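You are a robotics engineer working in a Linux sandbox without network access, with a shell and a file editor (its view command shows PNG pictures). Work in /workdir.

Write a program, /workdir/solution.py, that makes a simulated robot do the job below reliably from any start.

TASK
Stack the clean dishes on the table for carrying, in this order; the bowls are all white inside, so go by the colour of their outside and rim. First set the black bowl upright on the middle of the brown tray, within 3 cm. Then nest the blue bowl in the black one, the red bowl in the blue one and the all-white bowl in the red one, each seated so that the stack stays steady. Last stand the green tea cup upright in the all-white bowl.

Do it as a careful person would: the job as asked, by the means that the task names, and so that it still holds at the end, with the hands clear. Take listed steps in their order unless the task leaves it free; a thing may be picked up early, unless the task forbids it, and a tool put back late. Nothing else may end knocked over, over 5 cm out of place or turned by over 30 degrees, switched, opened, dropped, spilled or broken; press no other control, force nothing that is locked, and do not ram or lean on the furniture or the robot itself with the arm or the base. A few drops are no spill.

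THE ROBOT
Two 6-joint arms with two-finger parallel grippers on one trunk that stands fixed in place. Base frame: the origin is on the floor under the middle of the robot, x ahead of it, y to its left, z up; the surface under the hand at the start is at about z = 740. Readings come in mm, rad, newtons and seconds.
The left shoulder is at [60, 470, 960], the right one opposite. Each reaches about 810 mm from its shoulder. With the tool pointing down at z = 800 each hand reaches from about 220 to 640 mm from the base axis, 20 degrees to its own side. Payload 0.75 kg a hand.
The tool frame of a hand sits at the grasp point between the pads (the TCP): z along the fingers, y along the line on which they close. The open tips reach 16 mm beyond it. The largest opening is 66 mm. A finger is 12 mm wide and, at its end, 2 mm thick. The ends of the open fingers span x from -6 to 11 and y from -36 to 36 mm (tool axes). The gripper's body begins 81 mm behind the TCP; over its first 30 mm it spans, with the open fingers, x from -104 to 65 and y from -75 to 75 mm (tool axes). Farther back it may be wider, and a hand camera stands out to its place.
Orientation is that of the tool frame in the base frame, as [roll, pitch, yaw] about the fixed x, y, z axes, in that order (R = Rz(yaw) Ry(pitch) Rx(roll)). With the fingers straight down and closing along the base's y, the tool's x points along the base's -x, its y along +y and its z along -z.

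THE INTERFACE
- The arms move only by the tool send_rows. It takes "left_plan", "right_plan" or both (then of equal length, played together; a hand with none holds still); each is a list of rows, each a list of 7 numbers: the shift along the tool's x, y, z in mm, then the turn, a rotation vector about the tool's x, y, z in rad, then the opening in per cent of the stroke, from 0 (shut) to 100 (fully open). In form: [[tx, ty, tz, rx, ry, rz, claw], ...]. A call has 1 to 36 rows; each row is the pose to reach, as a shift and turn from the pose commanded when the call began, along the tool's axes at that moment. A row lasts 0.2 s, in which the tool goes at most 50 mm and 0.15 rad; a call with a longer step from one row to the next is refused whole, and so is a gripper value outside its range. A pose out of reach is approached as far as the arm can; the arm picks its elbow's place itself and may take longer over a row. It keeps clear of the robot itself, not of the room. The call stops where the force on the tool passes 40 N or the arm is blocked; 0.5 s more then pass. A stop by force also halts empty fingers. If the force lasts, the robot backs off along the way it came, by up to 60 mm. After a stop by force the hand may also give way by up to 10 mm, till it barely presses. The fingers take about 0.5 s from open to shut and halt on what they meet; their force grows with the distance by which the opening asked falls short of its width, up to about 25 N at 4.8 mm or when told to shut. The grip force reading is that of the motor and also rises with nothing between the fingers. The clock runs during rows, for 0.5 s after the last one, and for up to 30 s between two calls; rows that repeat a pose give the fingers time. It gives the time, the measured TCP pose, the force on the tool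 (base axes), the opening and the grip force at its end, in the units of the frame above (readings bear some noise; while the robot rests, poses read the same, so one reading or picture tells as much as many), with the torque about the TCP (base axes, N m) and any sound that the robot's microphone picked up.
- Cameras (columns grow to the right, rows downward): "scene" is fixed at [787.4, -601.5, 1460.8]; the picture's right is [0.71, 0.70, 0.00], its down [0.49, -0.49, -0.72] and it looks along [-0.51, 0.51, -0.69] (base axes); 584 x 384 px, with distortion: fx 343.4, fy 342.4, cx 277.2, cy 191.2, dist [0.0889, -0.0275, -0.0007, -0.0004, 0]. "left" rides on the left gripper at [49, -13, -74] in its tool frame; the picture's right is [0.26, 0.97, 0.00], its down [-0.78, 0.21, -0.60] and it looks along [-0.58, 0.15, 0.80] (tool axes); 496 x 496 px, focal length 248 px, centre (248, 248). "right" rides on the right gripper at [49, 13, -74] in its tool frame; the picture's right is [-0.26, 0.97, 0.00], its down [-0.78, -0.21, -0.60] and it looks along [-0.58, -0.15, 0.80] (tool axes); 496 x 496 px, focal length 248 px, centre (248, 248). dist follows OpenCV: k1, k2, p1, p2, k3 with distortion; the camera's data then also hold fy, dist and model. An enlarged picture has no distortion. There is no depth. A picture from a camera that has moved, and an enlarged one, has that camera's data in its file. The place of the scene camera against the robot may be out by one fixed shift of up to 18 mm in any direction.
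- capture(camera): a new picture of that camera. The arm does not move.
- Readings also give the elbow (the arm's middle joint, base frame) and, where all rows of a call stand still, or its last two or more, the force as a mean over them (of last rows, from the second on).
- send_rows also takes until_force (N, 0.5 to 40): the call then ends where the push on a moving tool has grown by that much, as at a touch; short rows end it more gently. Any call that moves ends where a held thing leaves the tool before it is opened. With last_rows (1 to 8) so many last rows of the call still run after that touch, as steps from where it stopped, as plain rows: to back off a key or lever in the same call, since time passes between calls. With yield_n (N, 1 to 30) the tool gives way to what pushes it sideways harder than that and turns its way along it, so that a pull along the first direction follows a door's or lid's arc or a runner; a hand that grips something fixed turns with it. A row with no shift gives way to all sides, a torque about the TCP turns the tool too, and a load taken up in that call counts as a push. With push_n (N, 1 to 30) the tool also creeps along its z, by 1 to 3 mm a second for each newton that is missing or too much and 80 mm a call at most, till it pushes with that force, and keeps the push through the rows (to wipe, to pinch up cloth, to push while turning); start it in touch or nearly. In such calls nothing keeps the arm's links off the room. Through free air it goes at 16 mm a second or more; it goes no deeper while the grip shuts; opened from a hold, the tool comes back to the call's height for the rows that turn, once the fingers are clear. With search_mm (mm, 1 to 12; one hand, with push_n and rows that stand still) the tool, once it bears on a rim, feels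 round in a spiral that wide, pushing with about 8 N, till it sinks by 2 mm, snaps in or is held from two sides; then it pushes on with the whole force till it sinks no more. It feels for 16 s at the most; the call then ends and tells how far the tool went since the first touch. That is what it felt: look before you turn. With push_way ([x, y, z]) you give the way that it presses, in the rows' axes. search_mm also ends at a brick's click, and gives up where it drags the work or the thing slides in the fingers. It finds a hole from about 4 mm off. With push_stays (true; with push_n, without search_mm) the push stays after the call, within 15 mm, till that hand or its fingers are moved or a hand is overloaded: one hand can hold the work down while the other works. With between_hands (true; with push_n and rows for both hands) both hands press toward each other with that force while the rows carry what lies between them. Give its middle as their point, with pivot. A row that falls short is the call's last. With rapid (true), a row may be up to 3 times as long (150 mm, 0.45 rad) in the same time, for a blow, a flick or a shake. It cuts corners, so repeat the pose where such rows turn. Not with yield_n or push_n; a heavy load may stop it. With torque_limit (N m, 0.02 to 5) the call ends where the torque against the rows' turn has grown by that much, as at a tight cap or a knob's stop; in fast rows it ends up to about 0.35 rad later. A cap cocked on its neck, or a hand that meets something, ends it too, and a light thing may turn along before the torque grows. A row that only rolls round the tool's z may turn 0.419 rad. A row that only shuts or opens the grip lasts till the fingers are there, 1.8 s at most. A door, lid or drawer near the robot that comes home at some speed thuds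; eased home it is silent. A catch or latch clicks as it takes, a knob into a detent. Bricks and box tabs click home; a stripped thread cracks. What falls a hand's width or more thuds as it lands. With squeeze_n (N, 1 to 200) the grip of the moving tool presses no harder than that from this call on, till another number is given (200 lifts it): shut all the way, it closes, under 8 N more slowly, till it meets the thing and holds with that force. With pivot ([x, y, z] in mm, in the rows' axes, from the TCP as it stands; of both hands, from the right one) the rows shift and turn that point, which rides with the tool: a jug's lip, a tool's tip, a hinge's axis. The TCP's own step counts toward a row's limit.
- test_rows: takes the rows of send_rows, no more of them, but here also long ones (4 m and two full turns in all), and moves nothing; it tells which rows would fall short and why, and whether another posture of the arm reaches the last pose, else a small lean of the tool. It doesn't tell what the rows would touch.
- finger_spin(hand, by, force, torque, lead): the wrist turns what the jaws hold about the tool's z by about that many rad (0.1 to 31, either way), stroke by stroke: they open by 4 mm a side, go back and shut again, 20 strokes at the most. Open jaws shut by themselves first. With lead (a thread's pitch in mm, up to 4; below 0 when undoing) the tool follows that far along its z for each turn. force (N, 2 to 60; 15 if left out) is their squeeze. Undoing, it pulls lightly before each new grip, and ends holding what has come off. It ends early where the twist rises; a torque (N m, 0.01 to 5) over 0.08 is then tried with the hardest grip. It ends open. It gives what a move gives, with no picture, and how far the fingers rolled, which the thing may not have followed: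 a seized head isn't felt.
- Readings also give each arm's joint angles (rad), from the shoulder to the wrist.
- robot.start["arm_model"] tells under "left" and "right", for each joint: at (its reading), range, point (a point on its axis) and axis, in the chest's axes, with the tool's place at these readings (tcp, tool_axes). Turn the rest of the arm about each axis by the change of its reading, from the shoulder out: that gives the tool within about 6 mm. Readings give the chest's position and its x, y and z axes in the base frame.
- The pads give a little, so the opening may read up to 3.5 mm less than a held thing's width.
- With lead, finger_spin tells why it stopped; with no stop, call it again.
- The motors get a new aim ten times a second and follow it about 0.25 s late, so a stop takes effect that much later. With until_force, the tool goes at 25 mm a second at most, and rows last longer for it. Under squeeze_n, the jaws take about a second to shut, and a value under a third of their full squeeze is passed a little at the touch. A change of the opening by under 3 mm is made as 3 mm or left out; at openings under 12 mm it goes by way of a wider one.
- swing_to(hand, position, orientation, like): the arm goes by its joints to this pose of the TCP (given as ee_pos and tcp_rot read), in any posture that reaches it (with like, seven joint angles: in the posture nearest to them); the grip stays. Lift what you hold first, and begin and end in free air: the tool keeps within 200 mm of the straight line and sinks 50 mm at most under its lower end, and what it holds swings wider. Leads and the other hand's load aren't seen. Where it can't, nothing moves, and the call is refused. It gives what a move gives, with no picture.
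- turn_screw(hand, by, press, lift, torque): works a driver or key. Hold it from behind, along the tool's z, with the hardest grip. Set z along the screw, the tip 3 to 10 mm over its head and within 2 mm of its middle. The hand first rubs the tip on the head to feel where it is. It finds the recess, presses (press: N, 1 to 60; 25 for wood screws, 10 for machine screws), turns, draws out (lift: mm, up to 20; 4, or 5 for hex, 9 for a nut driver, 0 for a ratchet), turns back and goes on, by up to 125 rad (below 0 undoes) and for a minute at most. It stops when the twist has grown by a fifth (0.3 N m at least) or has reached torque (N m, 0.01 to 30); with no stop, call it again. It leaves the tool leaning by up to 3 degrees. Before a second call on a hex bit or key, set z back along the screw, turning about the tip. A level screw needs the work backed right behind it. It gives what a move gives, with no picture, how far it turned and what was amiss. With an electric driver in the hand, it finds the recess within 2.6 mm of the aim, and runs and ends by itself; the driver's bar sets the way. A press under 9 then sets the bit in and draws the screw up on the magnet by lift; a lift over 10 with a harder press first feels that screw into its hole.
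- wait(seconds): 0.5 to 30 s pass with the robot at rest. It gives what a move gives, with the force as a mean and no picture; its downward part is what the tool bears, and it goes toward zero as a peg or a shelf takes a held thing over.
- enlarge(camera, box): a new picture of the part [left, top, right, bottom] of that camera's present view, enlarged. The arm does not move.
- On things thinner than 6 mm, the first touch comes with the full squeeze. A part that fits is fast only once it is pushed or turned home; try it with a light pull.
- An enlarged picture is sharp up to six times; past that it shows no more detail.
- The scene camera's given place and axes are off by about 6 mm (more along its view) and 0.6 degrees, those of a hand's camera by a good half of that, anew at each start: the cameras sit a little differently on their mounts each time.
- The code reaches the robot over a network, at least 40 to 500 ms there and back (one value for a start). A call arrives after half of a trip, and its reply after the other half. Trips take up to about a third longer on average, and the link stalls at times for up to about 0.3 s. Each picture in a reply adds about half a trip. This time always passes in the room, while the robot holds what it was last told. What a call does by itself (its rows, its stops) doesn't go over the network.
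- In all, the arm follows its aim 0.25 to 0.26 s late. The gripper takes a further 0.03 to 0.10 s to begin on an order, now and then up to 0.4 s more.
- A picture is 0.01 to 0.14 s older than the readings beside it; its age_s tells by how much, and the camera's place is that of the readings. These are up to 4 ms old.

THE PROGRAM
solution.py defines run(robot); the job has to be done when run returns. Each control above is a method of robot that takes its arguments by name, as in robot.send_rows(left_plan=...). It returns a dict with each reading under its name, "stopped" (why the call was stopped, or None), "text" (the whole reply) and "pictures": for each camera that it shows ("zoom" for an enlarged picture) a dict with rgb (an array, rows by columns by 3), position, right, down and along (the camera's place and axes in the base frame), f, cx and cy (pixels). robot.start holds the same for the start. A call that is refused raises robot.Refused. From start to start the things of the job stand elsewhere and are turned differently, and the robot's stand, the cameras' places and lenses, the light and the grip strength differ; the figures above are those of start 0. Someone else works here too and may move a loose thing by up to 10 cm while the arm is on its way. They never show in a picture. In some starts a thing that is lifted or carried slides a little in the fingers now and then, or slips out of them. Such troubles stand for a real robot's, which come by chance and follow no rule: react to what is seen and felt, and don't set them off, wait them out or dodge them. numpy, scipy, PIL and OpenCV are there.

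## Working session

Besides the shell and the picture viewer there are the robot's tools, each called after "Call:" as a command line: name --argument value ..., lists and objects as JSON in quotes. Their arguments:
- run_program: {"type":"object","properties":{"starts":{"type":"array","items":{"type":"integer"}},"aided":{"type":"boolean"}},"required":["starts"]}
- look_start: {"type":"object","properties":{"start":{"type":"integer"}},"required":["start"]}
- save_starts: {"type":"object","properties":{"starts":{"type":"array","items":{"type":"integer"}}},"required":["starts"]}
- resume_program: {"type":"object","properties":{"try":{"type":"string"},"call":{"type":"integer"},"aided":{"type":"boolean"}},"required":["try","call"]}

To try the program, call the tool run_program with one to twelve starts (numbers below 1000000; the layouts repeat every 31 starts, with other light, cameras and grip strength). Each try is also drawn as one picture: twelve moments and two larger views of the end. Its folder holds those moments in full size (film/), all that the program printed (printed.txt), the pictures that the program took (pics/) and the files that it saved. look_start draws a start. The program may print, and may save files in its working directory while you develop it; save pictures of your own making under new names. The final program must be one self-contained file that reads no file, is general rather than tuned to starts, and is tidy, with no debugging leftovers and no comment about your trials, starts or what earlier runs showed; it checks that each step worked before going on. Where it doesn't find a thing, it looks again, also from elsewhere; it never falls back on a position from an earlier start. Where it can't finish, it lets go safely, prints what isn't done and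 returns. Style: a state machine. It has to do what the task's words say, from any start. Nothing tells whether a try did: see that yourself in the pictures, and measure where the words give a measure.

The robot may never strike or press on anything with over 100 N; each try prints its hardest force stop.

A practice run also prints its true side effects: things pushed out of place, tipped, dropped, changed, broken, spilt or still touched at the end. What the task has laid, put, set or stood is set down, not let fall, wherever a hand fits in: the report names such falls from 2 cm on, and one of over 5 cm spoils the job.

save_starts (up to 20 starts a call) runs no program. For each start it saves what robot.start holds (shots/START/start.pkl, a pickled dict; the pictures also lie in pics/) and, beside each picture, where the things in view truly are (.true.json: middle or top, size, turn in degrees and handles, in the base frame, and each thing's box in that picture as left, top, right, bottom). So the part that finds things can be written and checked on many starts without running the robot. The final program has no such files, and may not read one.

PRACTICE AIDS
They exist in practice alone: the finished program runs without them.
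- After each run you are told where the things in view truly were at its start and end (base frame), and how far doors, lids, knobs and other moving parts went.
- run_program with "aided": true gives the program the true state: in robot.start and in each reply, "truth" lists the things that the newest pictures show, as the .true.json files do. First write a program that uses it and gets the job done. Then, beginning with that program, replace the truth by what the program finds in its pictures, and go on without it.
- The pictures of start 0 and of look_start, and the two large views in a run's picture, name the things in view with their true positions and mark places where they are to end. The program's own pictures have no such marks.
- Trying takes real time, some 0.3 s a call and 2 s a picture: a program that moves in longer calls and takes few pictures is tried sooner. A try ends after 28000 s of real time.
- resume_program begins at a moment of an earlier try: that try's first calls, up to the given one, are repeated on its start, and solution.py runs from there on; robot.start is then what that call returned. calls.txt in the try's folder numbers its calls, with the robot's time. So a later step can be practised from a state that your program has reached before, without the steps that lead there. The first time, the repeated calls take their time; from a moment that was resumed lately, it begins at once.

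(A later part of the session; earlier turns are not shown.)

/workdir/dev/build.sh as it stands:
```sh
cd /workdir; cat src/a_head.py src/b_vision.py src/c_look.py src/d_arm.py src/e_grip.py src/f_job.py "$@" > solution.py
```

```bash
cd /workdir && grep -n -B16 -A12 "SETBACK" runs/030_start186/trace.txt | cut -c1-190; for s in 165 196 194; do echo == $s; grep -A14 "green right\|green left" runs/030_start$s/trace.txt | cut -c1-170; done
```

```text
67-RELEASE #79 t110
68-CHECK #83 t121
69-   #84 check blue [340. -75. 820.] d[0. 3. 6.] n1.4 s0.85 above 6.0 aside [-0.1  2.9] tilt 0.6 F [ 3.2 11.9  1.2] TRUE [340 -81 796]t1y144 [340 -82 775]t0y55
70-SURVEY #84 t121
71-   #88 find_dishes red [447. 192. 800.] d[-14.   5. -15.] n0.1 s0.92  TRUE [443 195 771]t0y141
72-   #89 find_dishes white [ 565. -348.  801.] d[-12.  -9. -15.] n0.3 s0.90  TRUE [ 555 -348  771]t0y-180
73-   #90 find_dishes green [ 601. -159.  815.] d[-11.  -3. -15.] n1.0 s0.92  TRUE [ 595 -159  778]t0y-111
74-   #92 stack_fault blue [353. -85. 830.] d[1. 2. 1.] n0.6 s0.83  TRUE [340 -81 796]t1y144 [340 -82 775]t0y55
75-CHOOSE #92 t124
76-    red left az 204/118 f1 p0.00 c0.2 tray [345.1 -85.2 760. ] cans [] shift [  0.    0.  -13.7]
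77-WATCH #92 t124
78-   #95 find_stack blue [333. -79. 828.] d[ 1.  1. -0.] n5.2 s0.92  TRUE [340 -81 796]t1y144 [340 -82 775]t0y55
79-REACH #95 t132
80-   #97 reach red [445. 202. 802.] d[-2. 10.  2.] n1.5 s0.92  TRUE [443 195 771]t0y141
81-STRADDLE #97 t136
82-   #99 straddle red NONE  TRUE [374 221 771]t0y141
83:   SETBACK the fingers don't get round the red bowl's rim
84-RECOVER #99 t140
85-SURVEY #101 t144
86-   #106 find_dishes red [378. 217. 800.] d[-15.   7. -15.] n0.0 s0.92  TRUE [374 221 771]t0y141
87-   #107 find_dishes white [ 565. -348.  801.] d[-12.  -9. -15.] n0.3 s0.90  TRUE [ 555 -348  771]t0y-180
88-   #108 find_dishes green [ 601. -159.  814.] d[-11.  -3. -15.] n1.0 s0.93  TRUE [ 595 -159  778]t0y-111
89-   #110 stack_fault blue [352. -85. 830.] d[-0. -0.  1.] n0.5 s0.79  TRUE [340 -81 796]t1y144 [340 -82 775]t0y55
90-CHOOSE #110 t151
91-    red left az 81/118 f-1 p0.00 c0.2 tray [345.1 -85.2 760. ] cans [] shift [  0.    0.  -13.7]
92-WATCH #110 t151
93-   #113 find_stack blue [333. -80. 827.] d[0. 0. 0.] n5.2 s0.92  TRUE [340 -81 796]t1y144 [340 -82 775]t0y55
94-REACH #113 t160
95-   #115 reach red [373. 225. 796.] d[-5.  8. -4.] n2.1 s0.97  TRUE [374 221 771]t0y141
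== 165
    green right az -206/-130 f1 p0.60 c2.6 tray [378.9 -80.9 760. ] cans [array([744., 136., 862.])] shift [0.  0.  2.1]
WATCH #170 t276
   #173 find_stack white [375. -67. 836.] d[-0. -0. -1.] n2.0 s0.92  TRUE [384 -73 815]t0y-154 [384 -73 801]t0y98
REACH #173 t285
   #176 reach green [619. -79. 799.] d[ -5.  17. -13.] n9.0 s0.96  TRUE [628 -84 778]t0y178
STRADDLE #176 t296
   #178 straddle green [623. -67. 812.] d[11. -1.  4.] n8.1 s0.81 togo [ 4.7 11.2 38.5] TRUE [628 -84 778]t0y178
   #180 straddle green [622. -70. 810.] d[-0. -2. -1.] n8.1 s0.83 togo [-3.1 -1.5 36. ] TRUE [628 -84 778]t0y178
   #182 straddle green [621. -67. 811.] d[ 1. -1. -0.] n8.0 s0.77 togo [0.9 2.2 1.6] TRUE [628 -84 778]t0y178
PINCH #182 t304
   F [-16.6 -12.8   3.6] gap 7.0 z 805.9
LIFT #183 t307
   #185 held_rim green [617. -70. 830.] d[-4. -3. -2.] n7.6 s0.64  TRUE [624 -83 797]t3y175
CARRY #185 t309
   #187 held_rim green [375. -72. 952.] d[ 0. -0.  1.] n7.0 s0.65  TRUE [380 -76 929]t2y-107 [384 -73 815]t0y-154
== 196
    green right az -205/-130 f1 p0.60 c3.6 tray [385.8 -58.5 760. ] cans [] shift [  0.    0.  -13.8]
WATCH #202 t262
   #205 find_stack white [385. -68. 848.] d[ 0. -1. -1.] n1.7 s0.93  TRUE [394 -75 827]t2y-156 [393 -75 807]t0y68
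REACH #205 t270
   #208 reach green [624. -80. 804.] d[ -8.  -9. -11.] n8.8 s0.96  TRUE [628 -84 778]t0y178
STRADDLE #208 t280
   #210 straddle green [623. -69. 811.] d[ 5. -0.  3.] n8.1 s0.81 togo [ 1.9  6.2 36.8] TRUE [628 -84 778]t0y178
   #212 straddle green [621. -68. 811.] d[ 1. -2.  0.] n7.4 s0.74 togo [-2.4  1.3 -1. ] TRUE [628 -84 778]t0y178
PINCH #212 t285
   F [1.4 0.1 5.6] gap 7.5 z 804.8
LIFT #213 t287
   #215 held_rim green [617. -66. 826.] d[-2.  0. -1.] n7.6 s0.62  TRUE [624 -81 793]t2y179
CARRY #215 t288
   #217 held_rim green [391. -74. 967.] d[ 0. -0.  0.] n7.9 s0.61  TRUE [397 -79 944]t2y-105 [394 -75 827]t2y-156
AIM #217 t294
== 194
    green left az 95/136 f1 p0.60 c3.1 tray [365.2 166.3 760. ] cans [array([656., 344., 862.])] shift [ 0.   0.  -3.8]
WATCH #167 t286
   #170 find_stack white [359. 156. 833.] d[-1.  2. -3.] n3.4 s0.92  TRUE [366 174 821]t1y162 [366 174 808]t1y90
REACH #170 t295
   #172 reach green [678. 189. 815.] d[-5.  4.  2.] n3.6 s0.95  TRUE [677 191 778]t0y126
STRADDLE #172 t302
   #174 straddle green [677. 187. 815.] d[-1.  2. -0.] n3.4 s0.80 togo [ 0.6 -1.5 36.6] TRUE [677 191 778]t0y126
   #176 straddle green [676. 186. 815.] d[-1.  1. -0.] n3.3 s0.78 togo [-1.3 -4.8  0.1] TRUE [677 191 778]t0y126
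   #178 straddle green [670. 187. 816.] d[-6.  2.  1.] n4.7 s0.76 togo [ 2.1  1.5 -5.7] TRUE [674 192 779]t4y126
   #180 straddle green [677. 186. 815.] d[ 1. -1.  0.] n3.3 s0.79 togo [-0.   0.8 35.8] TRUE [677 191 778]t0y126
   #182 straddle green [676. 186. 815.] d[-0.  1.  0.] n3.4 s0.78 togo [-1.4 -1.2  0.7] TRUE [677 191 778]t0y126
PINCH #182 t316
   F [-12.    7.1   4. ] gap 6.9 z 813.9
LIFT #183 t318
   #185 held_rim green [676. 186. 836.] d[-3.  1.  0.] n4.6 s0.64  TRUE [678 191 799]t2y123
```

```bash
cd /workdir && cat dev/res.py; grep -n -A14 "MISHAP green" runs/029_start172/trace.txt | cut -c1-200; grep "shift" runs/029_start172/trace.txt | tail -1;  grep -n -A22 "MISHAP green" runs/029_start169/trace.txt | cut -c1-200; grep "shift" runs/029_start169/trace.txt | tail -1
```

```text
RESUME=(156,258,-5.7,[355.,-146,851])
194:   MISHAP green 0.5765930970251988 [492.7  57.6 968.5]
195-   SETBACK a move was stopped (practice mishap)
196-RECOVER #238 t394
197-SURVEY #238 t394
198-   #250 stack_fault white [362.  19. 852.] d[-0.  0. -7.] n0.9 s0.84  TRUE [358  36 823]t1y11 [357  36 801]t0y30
199-SEARCH #250 t404
200-   #252 lying green at [362.  19. 884.] ['[510.  70. 775.] n[-99.  11.   5.] s0.00'] 0.3s TRUE [545  80 778]t59y-152
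201-CHOOSE #252 t404
202-    green left az 0/0 f-1 p-0.60 c4.4 tray [363.7  18.2 760. ] cans [array([720., 272., 862.])] shift [ 0.   0.  -9.6]
203-REACH #252 t404
204-   #254 reach green [512.  65. 799.] d[ 1. -5. 24.] n61.5 s0.92  TRUE [545  80 778]t59y-152
205-CLASP #254 t420
206-   SETBACK a move was stopped (out of reach)
207-RECOVER #254 t420
208-SURVEY #256 t426
    green left az 0/0 f-1 p-0.60 c4.4 tray [363.7  18.2 760. ] cans [array([720., 272., 862.])] shift [ 0.   0.  -9.6]
200:   MISHAP green 0.6766632610293896 [444.1  47.7 982.8]
201-   SETBACK a move was stopped (practice mishap)
202-RECOVER #218 t318
203-SURVEY #218 t318
204-   #222 find_dishes green [664. -31. 779.] d[-37.  14. -50.] n22.4 s0.94  TRUE [611 -11 771]t87y-90
205-   #226 find_dishes green [663. -31. 778.] d[ -8. -41. -51.] n22.3 s0.94  TRUE [611 -11 771]t87y-90
206-   #227 find_dishes green [663. -31. 778.] d[  3.  63. -51.] n22.3 s0.96  TRUE [611 -11 771]t87y-90
207-   #230 stack_fault white [339.  80. 858.] d[ 0. -0. -2.] n1.0 s0.88  TRUE [326  96 830]t1y20 [326  96 809]t0y-30
208-SEARCH #230 t328
209-   #232 lying green at [339.  80. 885.] [] 2.3s TRUE [326  96 830]t1y20 [326  96 809]t0y-30
210-   #234 lying green at [444.  48. 800.] [] 4.2s TRUE 
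211-   #236 lying green at [540. 110. 800.] ['[664. -31. 775.] n[ 99. -15.   5.] s0.00'] 0.1s TRUE [611 -11 771]t87y-90
212-CHOOSE #236 t328
213-   SETBACK no hand can carry the green tea cup
214-    green right az -203/-142 f1 p0.75 c4.9 tray [335.9  82.5 760. ] cans [array([728., 272., 862.])] shift [ 0.   0.  -0.3]
215-SURVEY #236 t328
216-   #238 find_dishes green [663. -31. 778.] d[-39.  14. -52.] n22.3 s0.94  TRUE [611 -11 771]t87y-90
217-   #242 find_dishes green [663. -31. 777.] d[-10. -41. -52.] n22.2 s0.95  TRUE [611 -11 771]t87y-90
218-   #243 find_dishes green [663. -31. 778.] d[  2.  61. -52.] n22.3 s0.92  TRUE [611 -11 771]t87y-90
219-   #246 stack_fault white [339.  80. 858.] d[-0.  0. -2.] n1.0 s0.88  TRUE [326  96 830]t1y20 [326  96 809]t0y-30
220-SEARCH #246 t328
221-   #248 lying green at [664. -31. 800.] ['[664. -31. 775.] n[ 99. -15.   5.] s0.00'] 0.1s TRUE [611 -11 771]t87y-90
222-CHOOSE #248 t328
    green right az -203/-142 f1 p0.75 c4.9 tray [335.9  82.5 760. ] cans [array([728., 272., 862.])] shift [ 0.   0.  -0.3]
```

Call:
save_starts --starts '[172,169]'

```text
shots/172: start.pkl, pics/000_scene.true.json, pics/000_right.true.json, pics/000_left.true.json
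shots/169: start.pkl, pics/000_scene.true.json, pics/000_right.true.json, pics/000_left.true.json
```

```bash
cd /workdir && echo 'RESUME=(172,238,-9.6,[362.,19,852])' > dev/res.py && sh dev/build.sh dev/trace.py dev/res.py
```

```text
(no output)
```

Call:
resume_program --try "029_start172" --call 238 --aided true

```text
start 172: the program ran to its end; ended at 513 s after 62 calls; force stops 0; side effects: none; picture: runs/032_start172/film.png
truly, at the start (base frame, mm): rice bowl middle [322.0, 329.0, 771.0], turned -40.0 degrees; guest room tray middle [358.0, 36.0, 750.0], turned -4.0 degrees; rice bowl middle [341.0, -188.0, 771.0], turned -140.0 degrees; rice bowl middle [519.0, 309.0, 771.0], turned 38.0 degrees; rice bowl middle [583.0, -187.0, 771.0], turned -15.0 degrees; tea cup middle [626.0, 131.0, 778.0], turned -135.0 degrees
truly, at the end (base frame, mm): rice bowl middle [359.0, 34.0, 775.0], turned -151.0 degrees; guest room tray middle [358.0, 37.0, 750.0], turned -4.0 degrees; rice bowl middle [359.0, 34.0, 788.0], turned -79.0 degrees; rice bowl middle [359.0, 34.0, 801.0], turned 29.0 degrees; rice bowl middle [360.0, 34.0, 823.0], turned 10.0 degrees; tea cup middle [360.0, 33.0, 841.0], turned 9.0 degrees
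setback @257 green: the green tea cup doesn't lie as it seemed to
Done: the four bowls are nested on the tray and the cup stands in the top one.
```

```bash
cd /workdir && cut -c1-180 runs/032_start172/trace.txt | head -50; echo 'RESUME=(169,218,-0.3,[339.,80,858])' > dev/res.py && sh dev/build.sh dev/trace.py dev/res.py
```

```text
offsets [array([ 4.3, -2.4, -1.7]), array([ 1.4, -2. , -1.5])]
SURVEY #238 t0
   #250 stack_fault white [362.  19. 852.] d[-0.  0. -0.] n1.2 s0.85  TRUE [358  36 823]t1y11 [357  36 801]t0y30
SEARCH #250 t405
   #252 lying green at [626. 131. 800.] ['[512.  71. 775.] n[-99.  14.   5.] s0.00'] 1.1s TRUE [545  80 778]t59y-152
CHOOSE #252 t405
    green left az 0/0 f-1 p-0.60 c4.4 tray [363.1  19.2 760. ] cans [] shift [ 0.   0.  -9.6]
REACH #252 t405
   #254 reach green [512.  64. 800.] d[-0. -7. 25.] n61.4 s0.91  TRUE [545  80 778]t59y-152
   SETBACK the green tea cup doesn't lie as it seemed to
CHOOSE #257 t433
    green left az 318/124 f1 p0.75 c6.2 tray [363.1  19.2 760. ] cans [] shift [ 0.   0.  -9.6]
WATCH #257 t433
   #260 find_stack white [364.  26. 836.] d[-0.  3. -3.] n3.7 s0.93  TRUE [358  36 823]t1y11 [357  36 801]t0y30
REACH #260 t438
   #262 reach green [516.  73. 803.] d[4. 8. 3.] n61.1 s0.95  TRUE [545  80 778]t59y-152
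STRADDLE #262 t446
   #264 straddle green [513.  72. 801.] d[-3. -1. -2.] n60.8 s0.78 togo [ 4.2  1.9 43.4] TRUE [545  80 778]t59y-152
   #266 straddle green [512.  79. 800.] d[-1.  7. -1.] n60.3 s0.67 togo [-2.4  5.  -3.7] TRUE [545  83 778]t59y-147
   #268 straddle green [513.  83. 801.] d[1. 4. 1.] n60.4 s0.68 togo [-1.3  2.  -6.6] TRUE [546  86 778]t59y-143
   #270 straddle green [514.  83. 802.] d[2. 4. 1.] n60.2 s0.74 togo [-7.  -1.4 38.9] TRUE [546  86 778]t59y-143
   #272 straddle green [514.  87. 800.] d[-1.  4. -1.] n59.7 s0.68 togo [-1.8  4.8 -2.5] TRUE [546  87 778]t58y-142
PINCH #272 t458
   F [-5.4  2.7  5.9] gap 7.3 z 825.1
LIFT #273 t461
   #275 held_rim green [522.  86. 864.] d[ 6. -4.  4.] n58.7 s0.65  TRUE [555  85 837]t56y-150
CARRY #275 t464
   #278 held_rim green [360.  23. 957.] d[ 5.  1. -3.] n11.3 s0.64  TRUE [370  37 921]t13y10 [358  36 823]t1y11
AIM #278 t479
   #280 sight green [368.  28. 940.] d[13.  2. -1.] n13.4 s0.79 above 78.8 aside [ 9.  -1.1] tilt 12.4 F [0.3 2.2 2.5] TRUE [370  37 921]t13y10 [358  36 823]t1y11
LOWER #280 t479
   #282 sight green [360.  23. 888.] d[ 0. -3. -0.] n3.7 s0.83 above 27.4 aside [-1.6 -4.7] tilt 0.7 F [  6.9 -20.7  -4. ] TRUE [355  29 868]t0y10 [358  36 823]t1y11
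   #284 sight green [366.  27. 872.] d[ 0. -0.  0.] n3.8 s0.82 above 11.0 aside [3.3 0. ] tilt 0.7 F [-1.  -2.9  4.1] TRUE [361  34 852]t1y10 [358  36 823]t1y11
SET_DOWN #284 t486
   #291 sight green [366.  26. 861.] d[ 0. -0.  1.] n4.2 s0.83 above 0.4 aside [ 2.7 -0.9] tilt 0.6 F [  5.7 -14.9  -0.1] TRUE [360  33 841]t1y9 [360  34 823]t1y10
   F [  5.7 -14.9  -0.1] gap 6.2 z 878.1
RELEASE #291 t494
CHECK #295 t506
   #296 check green [366.  24. 863.] d[ 3. -3.  2.] n3.9 s0.97 above 1.9 aside [ 3.1 -2.8] tilt 0.3 F [  3.  -12.    1.7] TRUE [360  33 841]t1y9 [360  34 823]t1y10
SURVEY #296 t506
   #300 stack_fault green [362.  18. 875.] d[ 0. -2. -4.] n1.1 s0.98  TRUE [360  33 841]t1y9 [360  34 823]t1y10
REPORT #300 t510
END ['bowl[359  34 775]t0y-151', 'tray[358  37 750]t0y-4', 'bowl[359  34 788]t0y-79', 'bowl[359  34 801]t0y29', 'bowl[360  34 823]t1y10', ' cup[360  33 841]t1y9']
```

Call:
resume_program --try "029_start169" --call 218 --aided true

```text
start 169: the program ran to its end; ended at 463 s after 99 calls; force stops 0; side effects: none; picture: runs/033_start169/film.png
truly, at the start (base frame, mm): rice bowl middle [373.0, 331.0, 771.0], turned 6.0 degrees; guest room tray middle [320.0, 100.0, 750.0], turned -90.0 degrees; rice bowl middle [299.0, -197.0, 771.0], turned 1.0 degrees; rice bowl middle [543.0, 323.0, 771.0], turned 29.0 degrees; rice bowl middle [496.0, -161.0, 771.0], turned -37.0 degrees; tea cup middle [563.0, 48.0, 778.0], turned -94.0 degrees; drink can middle [720.0, 300.0, 801.0], turned -60.0 degrees
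truly, at the end (base frame, mm): rice bowl middle [326.0, 96.0, 775.0], turned 18.0 degrees; guest room tray middle [321.0, 103.0, 750.0], turned -90.0 degrees; rice bowl middle [326.0, 96.0, 795.0], turned 79.0 degrees; rice bowl middle [326.0, 96.0, 809.0], turned -29.0 degrees; rice bowl middle [326.0, 96.0, 830.0], turned 21.0 degrees; tea cup middle [325.0, 97.0, 848.0], turned 20.0 degrees
Done: the four bowls are nested on the tray and the cup stands in the top one.
```

```bash
cd /workdir && cp -r src dev/src_v5 && sh dev/build.sh dev/trace.py dev/mishap2.py
```

```text
(no output)
```

Call:
run_program --starts '[187,188,189,190,191,192,193,195,197,198,199,200]' --aided true

```text
start 187: the program ran to its end; ended at 458 s after 329 calls; force stops 0; side effects: none; picture: runs/034_start187/film.png
truly, at the start (base frame, mm): rice bowl middle [244.0, 105.0, 771.0], turned -162.0 degrees; guest room tray middle [350.0, -142.0, 750.0], turned -90.0 degrees; rice bowl middle [320.0, -395.0, 771.0], turned 14.0 degrees; rice bowl middle [384.0, 106.0, 771.0], turned 142.0 degrees; rice bowl middle [559.0, -391.0, 771.0], turned 54.0 degrees; tea cup middle [607.0, -228.0, 778.0], turned -8.0 degrees; drink can middle [670.0, 100.0, 801.0], turned -60.0 degrees
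truly, at the end (base frame, mm): rice bowl middle [350.0, -126.0, 775.0], turned 96.0 degrees; guest room tray middle [352.0, -141.0, 750.0], turned -90.0 degrees; rice bowl middle [350.0, -124.0, 796.0], turned 32.0 degrees; rice bowl middle [350.0, -126.0, 814.0], turned -142.0 degrees; rice bowl middle [351.0, -128.0, 836.0], turned 160.0 degrees; tea cup middle [351.0, -132.0, 853.0], turned 165.0 degrees
MISHAP blue 0.84
setback @68 blue: a move was stopped (practice mishap)
MISHAP red 0.82
setback @133 red: a move was stopped (practice mishap)
setback @232 green: the fingers don't get round the green tea cup's rim
setback @277 green: the green tea cup isn't seated
Done: the four bowls are nested on the tray and the cup stands in the top one.

start 188: the program ran to its end; ended at 680 s after 471 calls; force stops 0; side effects: none; picture: runs/034_start188/film.png
truly, at the start (base frame, mm): rice bowl middle [275.0, 237.0, 771.0], turned -141.0 degrees; guest room tray middle [358.0, -52.0, 750.0], turned -94.0 degrees; rice bowl middle [334.0, -349.0, 771.0], turned 76.0 degrees; rice bowl middle [468.0, 229.0, 771.0], turned -143.0 degrees; rice bowl middle [511.0, -300.0, 771.0], turned 75.0 degrees; tea cup middle [620.0, -117.0, 778.0], turned 78.0 degrees
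truly, at the end (base frame, mm): rice bowl middle [360.0, -60.0, 775.0], turned -78.0 degrees; guest room tray middle [359.0, -55.0, 750.0], turned -94.0 degrees; rice bowl middle [360.0, -60.0, 788.0], turned -42.0 degrees; rice bowl middle [360.0, -60.0, 801.0], turned 138.0 degrees; rice bowl middle [360.0, -60.0, 815.0], turned 174.0 degrees; tea cup middle [360.0, -60.0, 833.0], turned 39.0 degrees
MISHAP black 0.34
setback @20 black: a move was stopped (practice mishap)
MISHAP blue 0.77
setback @124 blue: a move was stopped (practice mishap)
setback @135 blue: the stack is off the tray's middle
setback @152 blue: a move was stopped (stopped in row 9 (right hand): the held thing left the tool; the commanded pose is now the measured one)
setback @260 black: the black bowl is off the tray's middle
setback @416 green: a move was stopped (the other arm is in the way)
setback @418 green: a move was stopped (the other arm is in the way)
setback @437 green: the green tea cup doesn't sink into the bowl
Done: the four bowls are nested on the tray and the cup stands in the top one.

start 189: the program ran to its end; ended at 474 s after 317 calls; force stops 0; side effects: none; picture: runs/034_start189/film.png
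truly, at the start (base frame, mm): rice bowl middle [383.0, 276.0, 771.0], turned -100.0 degrees; guest room tray middle [334.0, -58.0, 750.0], turned 100.0 degrees; rice bowl middle [340.0, -295.0, 771.0], turned -90.0 degrees; rice bowl middle [599.0, 120.0, 771.0], turned -90.0 degrees; rice bowl middle [586.0, -216.0, 771.0], turned -4.0 degrees; tea cup middle [561.0, -24.0, 778.0], turned 70.0 degrees; drink can middle [720.0, 200.0, 801.0], turned -60.0 degrees
truly, at the end (base frame, mm): rice bowl middle [341.0, -62.0, 775.0], turned 166.0 degrees; guest room tray middle [334.0, -58.0, 750.0], turned 100.0 degrees; rice bowl middle [341.0, -62.0, 795.0], turned -3.0 degrees; rice bowl middle [341.0, -62.0, 810.0], turned -111.0 degrees; rice bowl middle [341.0, -62.0, 823.0], turned 69.0 degrees; tea cup middle [341.0, -63.0, 841.0], turned 122.0 degrees
MISHAP white 0.43
setback @143 white: a move was stopped (practice mishap)
setback @162 white: the fingers don't get round the all-white bowl's rim
MISHAP green 0.97
setback @224 green: a move was stopped (practice mishap)
Done: the four bowls are nested on the tray and the cup stands in the top one.

start 190: the program ran to its end; ended at 563 s after 368 calls; force stops 0; side effects: none; picture: runs/034_start190/film.png
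truly, at the start (base frame, mm): rice bowl middle [315.0, 346.0, 771.0], turned -174.0 degrees; guest room tray middle [325.0, 47.0, 750.0], turned -93.0 degrees; rice bowl middle [310.0, -235.0, 771.0], turned -79.0 degrees; rice bowl middle [614.0, 279.0, 771.0], turned 131.0 degrees; rice bowl middle [492.0, -206.0, 771.0], turned -20.0 degrees; tea cup middle [576.0, 104.0, 778.0], turned -89.0 degrees
truly, at the end (base frame, mm): rice bowl middle [332.0, 37.0, 775.0], turned 6.0 degrees; guest room tray middle [325.0, 45.0, 750.0], turned -92.0 degrees; rice bowl middle [332.0, 37.0, 788.0], turned 42.0 degrees; rice bowl middle [332.0, 37.0, 809.0], turned 101.0 degrees; rice bowl middle [332.0, 37.0, 831.0], turned 43.0 degrees; tea cup middle [333.0, 36.0, 849.0], turned -18.0 degrees
MISHAP black 0.69
setback @20 black: a move was stopped (practice mishap)
setback @118 blue: the stack is off the tray's middle
setback @250 white: a move was stopped (stopped in row 10 (right hand): the held thing left the tool; the commanded pose is now the measured one)
MISHAP green 0.47
setback @314 green: a move was stopped (practice mishap)
Done: the four bowls are nested on the tray and the cup stands in the top one.

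start 191: the program ran to its end; ended at 578 s after 415 calls; force stops 0; side effects: none; picture: runs/034_start191/film.png
truly, at the start (base frame, mm): rice bowl middle [263.0, 190.0, 771.0], turned -86.0 degrees; guest room tray middle [319.0, -100.0, 750.0], turned -90.0 degrees; rice bowl middle [288.0, -339.0, 771.0], turned 69.0 degrees; rice bowl middle [425.0, 168.0, 771.0], turned -46.0 degrees; rice bowl middle [477.0, -393.0, 771.0], turned -19.0 degrees; tea cup middle [618.0, -172.0, 778.0], turned 108.0 degrees; drink can middle [720.0, 100.0, 801.0], turned -60.0 degrees
truly, at the end (base frame, mm): rice bowl middle [319.0, -112.0, 775.0], turned -60.0 degrees; guest room tray middle [320.0, -100.0, 750.0], turned -90.0 degrees; rice bowl middle [319.0, -112.0, 788.0], turned 156.0 degrees; rice bowl middle [319.0, -112.0, 807.0], turned 75.0 degrees; rice bowl middle [319.0, -112.0, 821.0], turned 75.0 degrees; tea cup middle [319.0, -111.0, 839.0], turned -154.0 degrees
setback @13 black: the fingers don't get round the black bowl's rim
MISHAP blue 0.99
setback @83 blue: a move was stopped (practice mishap)
MISHAP red 0.84
setback @114 red: a move was stopped (practice mishap)
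setback @195 red: the stack is off the tray's middle
setback @267 red: the stack is off the tray's middle
Done: the four bowls are nested on the tray and the cup stands in the top one.

start 192: the program ran to its end; ended at 502 s after 307 calls; force stops 0; side effects: none; picture: runs/034_start192/film.png
truly, at the start (base frame, mm): rice bowl middle [276.0, 376.0, 771.0], turned 63.0 degrees; guest room tray middle [318.0, 100.0, 750.0], turned -90.0 degrees; rice bowl middle [283.0, -185.0, 771.0], turned 123.0 degrees; rice bowl middle [565.0, 275.0, 771.0], turned 155.0 degrees; rice bowl middle [506.0, -26.0, 771.0], turned -65.0 degrees; tea cup middle [583.0, 132.0, 778.0], turned 153.0 degrees
truly, at the end (base frame, mm): rice bowl middle [316.0, 97.0, 775.0], turned 91.0 degrees; guest room tray middle [319.0, 94.0, 750.0], turned -90.0 degrees; rice bowl middle [316.0, 97.0, 788.0], turned -161.0 degrees; rice bowl middle [316.0, 97.0, 809.0], turned 141.0 degrees; rice bowl middle [316.0, 98.0, 831.0], turned -53.0 degrees; tea cup middle [317.0, 98.0, 849.0], turned -168.0 degrees
MISHAP blue 0.37
setback @66 blue: a move was stopped (practice mishap)
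MISHAP green 0.56
setback @216 green: a move was stopped (practice mishap)
Done: the four bowls are nested on the tray and the cup stands in the top one.

start 193: the program ran to its end; ended at 501 s after 339 calls; force stops 0; side effects: none; picture: runs/034_start193/film.png
truly, at the start (base frame, mm): rice bowl middle [274.0, 271.0, 771.0], turned -172.0 degrees; guest room tray middle [296.0, -38.0, 750.0], turned 87.0 degrees; rice bowl middle [368.0, -284.0, 771.0], turned 56.0 degrees; rice bowl middle [485.0, 254.0, 771.0], turned 142.0 degrees; rice bowl middle [521.0, -291.0, 771.0], turned 176.0 degrees; tea cup middle [545.0, -82.0, 778.0], turned 143.0 degrees; drink can middle [670.0, 200.0, 801.0], turned -60.0 degrees
truly, at the end (base frame, mm): rice bowl middle [300.0, -41.0, 775.0], turned -106.0 degrees; guest room tray middle [295.0, -38.0, 750.0], turned 87.0 degrees; rice bowl middle [300.0, -41.0, 788.0], turned 146.0 degrees; rice bowl middle [300.0, -41.0, 801.0], turned 38.0 degrees; rice bowl middle [300.0, -41.0, 819.0], turned -147.0 degrees; tea cup middle [300.0, -40.0, 837.0], turned -78.0 degrees
MISHAP white 0.51
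setback @147 white: a move was stopped (practice mishap)
setback @221 green: the fingers don't get round the green tea cup's rim
MISHAP green 0.6
setback @243 green: a move was stopped (practice mishap)
Done: the four bowls are nested on the tray and the cup stands in the top one.

start 195: the program ran to its end; ended at 702 s after 384 calls; force stops 0; side effects: none; picture: runs/034_start195/film.png
truly, at the start (base frame, mm): rice bowl middle [397.0, 177.0, 771.0], turned -170.0 degrees; guest room tray middle [321.0, -87.0, 750.0], turned -92.0 degrees; rice bowl middle [341.0, -338.0, 771.0], turned 162.0 degrees; rice bowl middle [590.0, 165.0, 771.0], turned 111.0 degrees; rice bowl middle [641.0, -285.0, 771.0], turned -151.0 degrees; tea cup middle [594.0, -118.0, 778.0], turned -143.0 degrees; drink can middle [720.0, 100.0, 801.0], turned -60.0 degrees
truly, at the end (base frame, mm): rice bowl middle [312.0, -69.0, 775.0], turned 81.0 degrees; guest room tray middle [321.0, -87.0, 750.0], turned -92.0 degrees; rice bowl middle [312.0, -68.0, 796.0], turned 170.0 degrees; rice bowl middle [312.0, -68.0, 810.0], turned 62.0 degrees; rice bowl middle [312.0, -69.0, 823.0], turned -118.0 degrees; tea cup middle [312.0, -67.0, 841.0], turned -48.0 degrees
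MISHAP blue 0.77
setback @65 blue: a move was stopped (practice mishap)
MISHAP white 0.34
setback @170 white: a move was stopped (practice mishap)
setback @215 white: the stack is off the tray's middle
setback @319 green: the stack is off the tray's middle
Done: the four bowls are nested on the tray and the cup stands in the top one.

start 197: the program ran to its end; ended at 440 s after 279 calls; force stops 0; side effects: none; picture: runs/034_start197/film.png
truly, at the start (base frame, mm): rice bowl middle [309.0, 161.0, 771.0], turned -165.0 degrees; guest room tray middle [287.0, -72.0, 750.0], turned 89.0 degrees; rice bowl middle [295.0, -379.0, 771.0], turned 108.0 degrees; rice bowl middle [504.0, 96.0, 771.0], turned 33.0 degrees; rice bowl middle [500.0, -401.0, 771.0], turned -174.0 degrees; tea cup middle [508.0, -204.0, 778.0], turned -127.0 degrees; drink can middle [670.0, 100.0, 801.0], turned -60.0 degrees
truly, at the end (base frame, mm): rice bowl middle [287.0, -75.0, 775.0], turned -128.0 degrees; guest room tray middle [287.0, -72.0, 750.0], turned 89.0 degrees; rice bowl middle [287.0, -75.0, 795.0], turned 148.0 degrees; rice bowl middle [286.0, -75.0, 810.0], turned 4.0 degrees; rice bowl middle [286.0, -75.0, 823.0], turned -32.0 degrees; tea cup middle [287.0, -74.0, 841.0], turned -101.0 degrees
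MISHAP blue 0.36
setback @66 blue: a move was stopped (practice mishap)
MISHAP white 0.51
setback @178 white: a move was stopped (practice mishap)
setback @195 white: the fingers don't get round the all-white bowl's rim
Done: the four bowls are nested on the tray and the cup stands in the top one.

start 198: the program ran to its end; ended at 405 s after 270 calls; force stops 0; side effects: none; picture: runs/034_start198/film.png
truly, at the start (base frame, mm): rice bowl middle [300.0, 219.0, 771.0], turned 77.0 degrees; guest room tray middle [314.0, -38.0, 750.0], turned -82.0 degrees; rice bowl middle [313.0, -323.0, 771.0], turned 26.0 degrees; rice bowl middle [541.0, 119.0, 771.0], turned -172.0 degrees; rice bowl middle [571.0, -281.0, 771.0], turned 90.0 degrees; tea cup middle [590.0, -154.0, 778.0], turned 71.0 degrees; drink can middle [720.0, 150.0, 801.0], turned -60.0 degrees
truly, at the end (base frame, mm): rice bowl middle [318.0, -43.0, 775.0], turned 126.0 degrees; guest room tray middle [314.0, -38.0, 750.0], turned -82.0 degrees; rice bowl middle [318.0, -42.0, 796.0], turned -139.0 degrees; rice bowl middle [318.0, -43.0, 818.0], turned -157.0 degrees; rice bowl middle [318.0, -43.0, 840.0], turned 149.0 degrees; tea cup middle [318.0, -44.0, 858.0], turned 105.0 degrees
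MISHAP blue 0.61
setback @72 blue: a move was stopped (practice mishap)
MISHAP red 0.77
setback @146 red: a move was stopped (practice mishap)
Done: the four bowls are nested on the tray and the cup stands in the top one.

start 199: the program ran to its end; ended at 738 s after 404 calls; force stops 0; side effects: cup green tipped; cup green was dropped, not set down; tea cup was let fall 8 cm into its place; picture: runs/034_start199/film.png
truly, at the start (base frame, mm): rice bowl middle [285.0, 187.0, 771.0], turned -166.0 degrees; guest room tray middle [303.0, -50.0, 750.0], turned -90.0 degrees; rice bowl middle [322.0, -330.0, 771.0], turned -178.0 degrees; rice bowl middle [494.0, 163.0, 771.0], turned -177.0 degrees; rice bowl middle [498.0, -252.0, 771.0], turned 179.0 degrees; tea cup middle [539.0, 45.0, 778.0], turned -168.0 degrees
truly, at the end (base frame, mm): rice bowl middle [312.0, -45.0, 775.0], turned -111.0 degrees; guest room tray middle [304.0, -51.0, 750.0], turned -90.0 degrees; rice bowl middle [312.0, -45.0, 788.0], turned -147.0 degrees; rice bowl middle [311.0, -45.0, 810.0], turned 128.0 degrees; rice bowl middle [311.0, -45.0, 823.0], turned -88.0 degrees; tea cup middle [315.0, -42.0, 846.0], turned 134.0 degrees
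MISHAP blue 0.82
setback @68 blue: a move was stopped (practice mishap)
setback @80 blue: the stack is off the tray's middle
MISHAP green 0.95
setback @293 green: a move was stopped (practice mishap)
setback @332 green: no hand can carry the green tea cup
setback @368 green: no hand can carry the green tea cup
setback @404 green: no hand can carry the green tea cup
Not done, as no hand can carry the green tea cup: green tea cup not stacked.

start 200: the program ran to its end; ended at 574 s after 340 calls; force stops 0; side effects: none; picture: runs/034_start200/film.png
truly, at the start (base frame, mm): rice bowl middle [373.0, 331.0, 771.0], turned 6.0 degrees; guest room tray middle [320.0, 100.0, 750.0], turned -90.0 degrees; rice bowl middle [299.0, -197.0, 771.0], turned 1.0 degrees; rice bowl middle [543.0, 323.0, 771.0], turned 29.0 degrees; rice bowl middle [496.0, -161.0, 771.0], turned -37.0 degrees; tea cup middle [563.0, 48.0, 778.0], turned -94.0 degrees; desk bell middle [720.0, -160.0, 771.0], turned -90.0 degrees
truly, at the end (base frame, mm): rice bowl middle [328.0, 99.0, 775.0], turned -95.0 degrees; guest room tray middle [320.0, 99.0, 750.0], turned -90.0 degrees; rice bowl middle [328.0, 99.0, 788.0], turned 157.0 degrees; rice bowl middle [329.0, 99.0, 806.0], turned -29.0 degrees; rice bowl middle [329.0, 99.0, 824.0], turned 12.0 degrees; tea cup middle [329.0, 99.0, 842.0], turned -85.0 degrees
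MISHAP blue 0.47
setback @70 blue: a move was stopped (practice mishap)
MISHAP green 0.3
setback @242 green: a move was stopped (practice mishap)
Done: the four bowls are nested on the tray and the cup stands in the top one.
```

```bash
cd /workdir; grep -n -A60 "MISHAP green" runs/034_start199/trace.txt | cut -c1-190 | head -70; echo ======; grep -n -B22 -A45 "other arm is in the way" runs/034_start188/trace.txt | cut -c1-190
```

```text
248:   MISHAP green 0.9455401229589793 [314.9 -32.2 975.7]
249-   SETBACK a move was stopped (practice mishap)
250-RECOVER #293 t455
251-SURVEY #293 t455
252-   #305 stack_fault white [319. -35. 855.] d[  5.   2. -10.] n2.6 s0.73  TRUE [315 -42 846]t61y134 [311 -45 823]t2y-88
253-SEARCH #305 t464
254-   #307 lying green at [319. -35. 889.] [] 8.4s TRUE [315 -42 846]t61y134 [311 -45 823]t2y-88
255-   #309 lying green at [315. -32. 800.] [] 9.6s TRUE [315 -42 846]t61y134 [311 -45 823]t2y-88
256-   #311 lying green at [540. 110. 800.] [] 2.9s TRUE 
257-   #313 lying green at [ 540. -110.  800.] [] 3.0s TRUE 
258-   #315 lying green at [540. 330. 800.] [] 2.8s TRUE 
259-   #317 lying green at [ 540. -330.  800.] [] 2.0s TRUE 
260-   #319 lying green at [330. 110. 800.] [] 4.6s TRUE 
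261-   #321 lying green at [ 330. -110.  800.] [] 6.8s TRUE [315 -42 846]t61y134 [311 -45 823]t2y-88
262-   #323 lying green at [330. 330. 800.] [] 2.7s TRUE 
263-   #325 lying green at [ 330. -330.  800.] [] 2.7s TRUE 
264-   #328 lying green at [319. -35. 889.] ['[300. -59. 871.] n[-63.  52.  57.] s0.76', '[299. -62. 870.] n[-75. -47.  46.] s0.75'] 0.2s TRUE [315 -42 846]t61y134 [311 -45 823]t2y-88
265-   #331 lying green at [319. -35. 889.] ['[297. -68. 861.] n[ -1. -72.  69.] s0.76', '[294. -67. 860.] n[-74. -44.  50.] s0.75'] 1.2s TRUE [315 -42 846]t61y134 [311 -45 823]t2y-88
266-CHOOSE #332 t536
267-   SETBACK no hand can carry the green tea cup
268-    green left az 199/117 f-1 p0.30 c2.2 tray [308.  -42.5 760. ] cans [] shift [  0.    0.  -16.5]
269-SURVEY #332 t536
270-   #341 stack_fault white [320. -35. 856.] d[ 0.  0. -9.] n2.4 s0.73  TRUE [315 -42 846]t61y134 [311 -45 823]t2y-88
271-SEARCH #341 t536
272-   #343 lying green at [320. -35. 889.] [] 7.7s TRUE [315 -42 846]t61y134 [311 -45 823]t2y-88
273-   #345 lying green at [294. -67. 800.] [] 7.0s TRUE [315 -42 846]t61y134 [311 -45 823]t2y-88
274-   #347 lying green at [540. 110. 800.] [] 2.5s TRUE 
275-   #349 lying green at [ 540. -110.  800.] [] 2.6s TRUE 
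276-   #351 lying green at [540. 330. 800.] [] 2.7s TRUE 
277-   #353 lying green at [ 540. -330.  800.] [] 2.0s TRUE 
278-   #355 lying green at [330. 110. 800.] [] 5.0s TRUE 
279-   #357 lying green at [ 330. -110.  800.] [] 8.3s TRUE [315 -42 846]t61y134 [311 -45 823]t2y-88
280-   #359 lying green at [330. 330. 800.] [] 2.5s TRUE 
281-   #361 lying green at [ 330. -330.  800.] [] 2.6s TRUE 
282-   #364 lying green at [320. -35. 889.] ['[300. -59. 870.] n[-62.  54.  56.] s0.76', '[299. -62. 870.] n[-75. -47.  46.] s0.76'] 0.2s TRUE [315 -42 846]t61y134 [311 -45 823]t2y-88
283-   #367 lying green at [320. -35. 889.] ['[297. -68. 861.] n[ -2. -71.  71.] s0.76', '[294. -67. 860.] n[-73. -45.  51.] s0.76'] 1.3s TRUE [315 -42 846]t61y134 [311 -45 823]t2y-88
284-CHOOSE #368 t637
285-   SETBACK no hand can carry the green tea cup
286-    green left az 199/117 f-1 p0.30 c2.2 tray [308.  -42.5 760. ] cans [] shift [  0.    0.  -16.5]
287-SURVEY #368 t637
288-   #377 stack_fault white [320. -35. 856.] d[ 0.  0. -9.] n2.4 s0.71  TRUE [315 -42 846]t61y134 [311 -45 823]t2y-88
289-SEARCH #377 t637
290-   #379 lying green at [320. -35. 889.] [] 7.8s TRUE [315 -42 846]t61y134 [311 -45 823]t2y-88
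291-   #381 lying green at [294. -67. 800.] [] 7.5s TRUE [315 -42 846]t61y134 [311 -45 823]t2y-88
292-   #383 lying green at [540. 110. 800.] [] 2.8s TRUE 
293-   #385 lying green at [ 540. -110.  800.] [] 2.7s TRUE 
294-   #387 lying green at [540. 330. 800.] [] 2.8s TRUE 
295-   #389 lying green at [ 540. -330.  800.] [] 2.1s TRUE 
296-   #391 lying green at [330. 110. 800.] [] 4.6s TRUE 
297-   #393 lying green at [ 330. -110.  800.] [] 7.6s TRUE [315 -42 846]t61y134 [311 -45 823]t2y-88
298-   #395 lying green at [330. 330. 800.] [] 2.5s TRUE 
299-   #397 lying green at [ 330. -330.  800.] [] 2.4s TRUE 
300-   #400 lying green at [320. -35. 889.] ['[300. -59. 871.] n[-64.  53.  56.] s0.78', '[299. -63. 870.] n[-75. -47.  47.] s0.76'] 0.2s TRUE [315 -42 846]t61y134 [311 -45 823]t2y-88
301-   #403 lying green at [320. -35. 889.] ['[297. -68. 860.] n[ -0. -72.  70.] s0.76', '[294. -67. 860.] n[-74. -44.  50.] s0.75'] 1.2s TRUE [315 -42 846]t61y134 [311 -45 823]t2y-88
302-CHOOSE #404 t738
303-   SETBACK no hand can carry the green tea cup
304-    green left az 199/117 f-1 p0.30 c2.2 tray [308.  -42.5 760. ] cans [] shift [  0.    0.  -16.5]
305-LAY_ASIDE #404 t738
306-FINISH #404 t738
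307-REPORT #404 t738
308-END ['bowl[312 -45 775]t0y-111', 'tray[304 -51 750]t0y-90', 'bowl[312 -45 788]t0y-147', 'bowl[311 -45 810]t2y128', 'bowl[311 -45 823]t2y-88', ' cup[315 -42 846]t61y134']
======
310-   #394 sight white [365. -52. 835.] d[ 0. -0. -0.] n4.7 s0.84 above 0.9 aside [ 1.9 -1.9] tilt 0.3 F [-0.9  0.6 -4.2] TRUE [360 -61 819]t1y174 [358 -60 802]t1y138
311-   F [-0.9  0.6 -4.2] gap 3.1 z 847.9
312-RELEASE #394 t567
313-CHECK #398 t578
314-   #399 check white [363. -50. 830.] d[ 0.  0. -3.] n4.2 s0.92 above -3.4 aside [ 0.1 -0.2] tilt 0.5 F [ 4.  12.5  2.3] TRUE [358 -60 815]t0y174 [358 -60 801]t0y138
315-SURVEY #399 t578
316-   #402 find_dishes green [ 631. -127.  812.] d[ -3.  21. -17.] n0.2 s0.96  TRUE [ 620 -117  778]t0y78
317-   #404 stack_fault white [370. -73. 844.] d[-0.  2. -2.] n0.5 s0.88  TRUE [358 -60 815]t0y174 [358 -60 801]t0y138
318-CHOOSE #404 t581
319-    green right az -89/-128 f-1 p0.45 c2.4 tray [370.2 -66.2 760. ] cans [array([736., 144., 862.])] shift [ 0.   0.  -6.2]
320-WATCH #404 t581
321-   #407 find_stack white [365. -48. 830.] d[ 0. -1. -1.] n4.2 s0.89  TRUE [358 -60 815]t0y174 [358 -60 801]t0y138
322-REACH #407 t588
323-   #409 reach green [ 619. -126.  809.] d[-12.   1.  -4.] n6.3 s0.97  TRUE [ 620 -117  778]t0y78
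324-STRADDLE #409 t595
325-   #411 straddle green [ 622. -122.  810.] d[ 0. -5. -0.] n4.9 s0.80 togo [-2.3  5.8 35. ] TRUE [ 620 -117  778]t0y78
326-   #413 straddle green [ 622. -120.  810.] d[-0. -1. -0.] n4.4 s0.78 togo [-1.   1.7  1.2] TRUE [ 620 -117  778]t0y78
327-PINCH #413 t600
328-   F [-18.5 -12.1   2.7] gap 5.7 z 810.6
329-LIFT #414 t602
330-   #416 held_rim green [ 618. -122.  822.] d[-2.  0.  1.] n2.8 s0.58  TRUE [ 616 -118  790]t1y81
331-CARRY #416 t604
332:   SETBACK a move was stopped (the other arm is in the way)
333-RECOVER #416 t604
334-   #418 held_rim green [ 616. -123.  856.] d[ 0. -0. -0.] n2.0 s0.58  TRUE [ 614 -119  824]t2y81
335-CARRY #418 t607
336:   SETBACK a move was stopped (the other arm is in the way)
337-RECOVER #418 t607
338-   #420 held_rim green [ 611. -127.  889.] d[-1. -1.  3.] n5.3 s0.58  TRUE [ 610 -122  854]t2y81
339-CARRY #420 t609
340-   #422 held_rim green [359. -52. 946.] d[ 1.  0. -3.] n5.3 s0.67  TRUE [356 -47 909]t3y42 [358 -60 815]t0y174
341-AIM #422 t615
342-   #424 sight green [357. -41. 933.] d[ 1. 24.  4.] n6.5 s0.75 above 77.8 aside [-4.2 13.2] tilt 3.3 F [ 7.8 17.9 -2.9] TRUE [356 -47 909]t3y42 [358 -60 815]t0y174
343-LOWER #424 t615
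344-   #426 sight green [365. -55. 879.] d[ 0. -5. -1.] n5.1 s0.51 above 24.8 aside [ 1.8 -3.5] tilt 0.9 F [0.1 3.6 4. ] TRUE [359 -63 857]t0y41 [358 -60 815]t0y174
345-   #428 sight green [360. -43. 878.] d[-5.  5.  8.] n2.4 s0.44 above 23.2 aside [-3.3  8.2] tilt 1.9 F [ -5.3 -13.9  -0.5] TRUE [358 -57 847]t1y41 [358 -60 815]t0y174
346-   #430 sight green [363. -52. 881.] d[-0. -0. -0.] n4.8 s0.51 above 26.4 aside [ 0.2 -0.7] tilt 0.8 F [ 9.4 19.1 -2.4] TRUE [362 -64 851]t2y41 [358 -60 815]t0y174
347-   #432 sight green [362. -50. 869.] d[-0. -0.  1.] n4.0 s0.47 above 13.9 aside [-1.8  0. ] tilt 0.8 F [-1.4  0.7  4. ] TRUE [360 -64 838]t2y41 [358 -60 815]t0y174
348-SET_DOWN #432 t625
349-   #437 sight green [362. -48. 866.] d[-0.  0.  0.] n3.9 s0.43 above 10.6 aside [-1.6  2.1] tilt 1.4 F [-5.3 -9.8 -4.3] TRUE [361 -63 834]t2y42 [360 -61 815]t0y174
350-   SETBACK the green tea cup doesn't sink into the bowl
351-   F [-5.3 -9.8 -4.3] gap 5.5 z 870.5
352-RECOVER #437 t630
353-   #439 held_rim green [364. -70. 902.] d[-0. -0.  3.] n4.8 s0.62  TRUE [360 -64 863]t2y42 [360 -61 815]t0y174
354-CARRY #439 t633
355-   #441 held_rim green [365. -70. 955.] d[ 1. -0. -3.] n6.1 s0.67  TRUE [363 -66 918]t5y42 [360 -61 815]t0y174
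356-AIM #441 t637
357-STEP_ASIDE #441 t637
358-WATCH #442 t640
359-   #445 find_stack white [359. -40. 816.] d[-0. -2. -3.] n5.4 s0.92  TRUE [360 -61 815]t0y174 [360 -61 801]t0y138
360-CARRY #445 t643
361-   #447 held_rim green [354. -38. 956.] d[-1. -0.  3.] n5.2 s0.65  TRUE [352 -33 916]t4y39 [360 -61 815]t0y174
362-AIM #447 t648
363-   #449 sight green [347. -22. 926.] d[-5. 33.  1.] n6.2 s0.84 above 83.8 aside [-9.6 27.7] tilt 3.5 F [ -7.6 -22.   -5.8] TRUE [352 -33 916]t4y39 [360 -61 815]t0y174
364-LOWER #449 t648
365-   #451 sight green [353. -51. 866.] d[-6. -4.  2.] n5.0 s0.78 above 26.1 aside [-5.8 -6.8] tilt 0.5 F [ 8.8 20.1 -3.5] TRUE [355 -67 858]t0y39 [360 -61 815]t0y174
366-   #453 sight green [359. -43. 869.] d[ 1.  0. -1.] n5.6 s0.79 above 28.9 aside [0.4 1.2] tilt 0.2 F [ -9.4 -17.8  -2.8] TRUE [361 -59 861]t1y39 [360 -61 815]t0y174
367-   #455 sight green [357. -45. 852.] d[-2. -1. -1.] n5.4 s0.75 above 11.9 aside [-1.2 -2.5] tilt 0.5 F [2.1 3.6 4.4] TRUE [360 -63 844]t1y38 [360 -61 815]t0y174
368-SET_DOWN #455 t655
369-   #462 sight green [358. -42. 841.] d[-0. -1. -0.] n5.2 s0.72 above 0.7 aside [-0.8 -0.1] tilt 0.5 F [ -6.1 -11.7  -4.1] TRUE [359 -60 833]t0y39 [360 -60 815]t0y174
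370-   F [ -6.1 -11.7  -4.1] gap 4.9 z 871.1
371-RELEASE #462 t663
372-CHECK #466 t674
373-   #467 check green [358. -41. 842.] d[-1.  1.  1.] n5.0 s0.95 above 1.3 aside [-0.8  1. ] tilt 0.7 F [ 4.6 11.9  3.6] TRUE [360 -60 833]t0y39 [360 -60 815]t0y174
374-SURVEY #467 t674
375-   #471 stack_fault green [370. -68. 866.] d[-0.  5. -5.] n0.7 s0.98  TRUE [360 -60 833]t0y39 [360 -60 815]t0y174
376-REPORT #471 t678
377-END ['bowl[360 -60 775]t0y-78', 'tray[359 -55 750]t0y-94', 'bowl[360 -60 788]t0y-42', 'bowl[360 -60 801]t0y138', 'bowl[360 -60 815]t0y174', ' cup[360 -60 833]t0y39']
```

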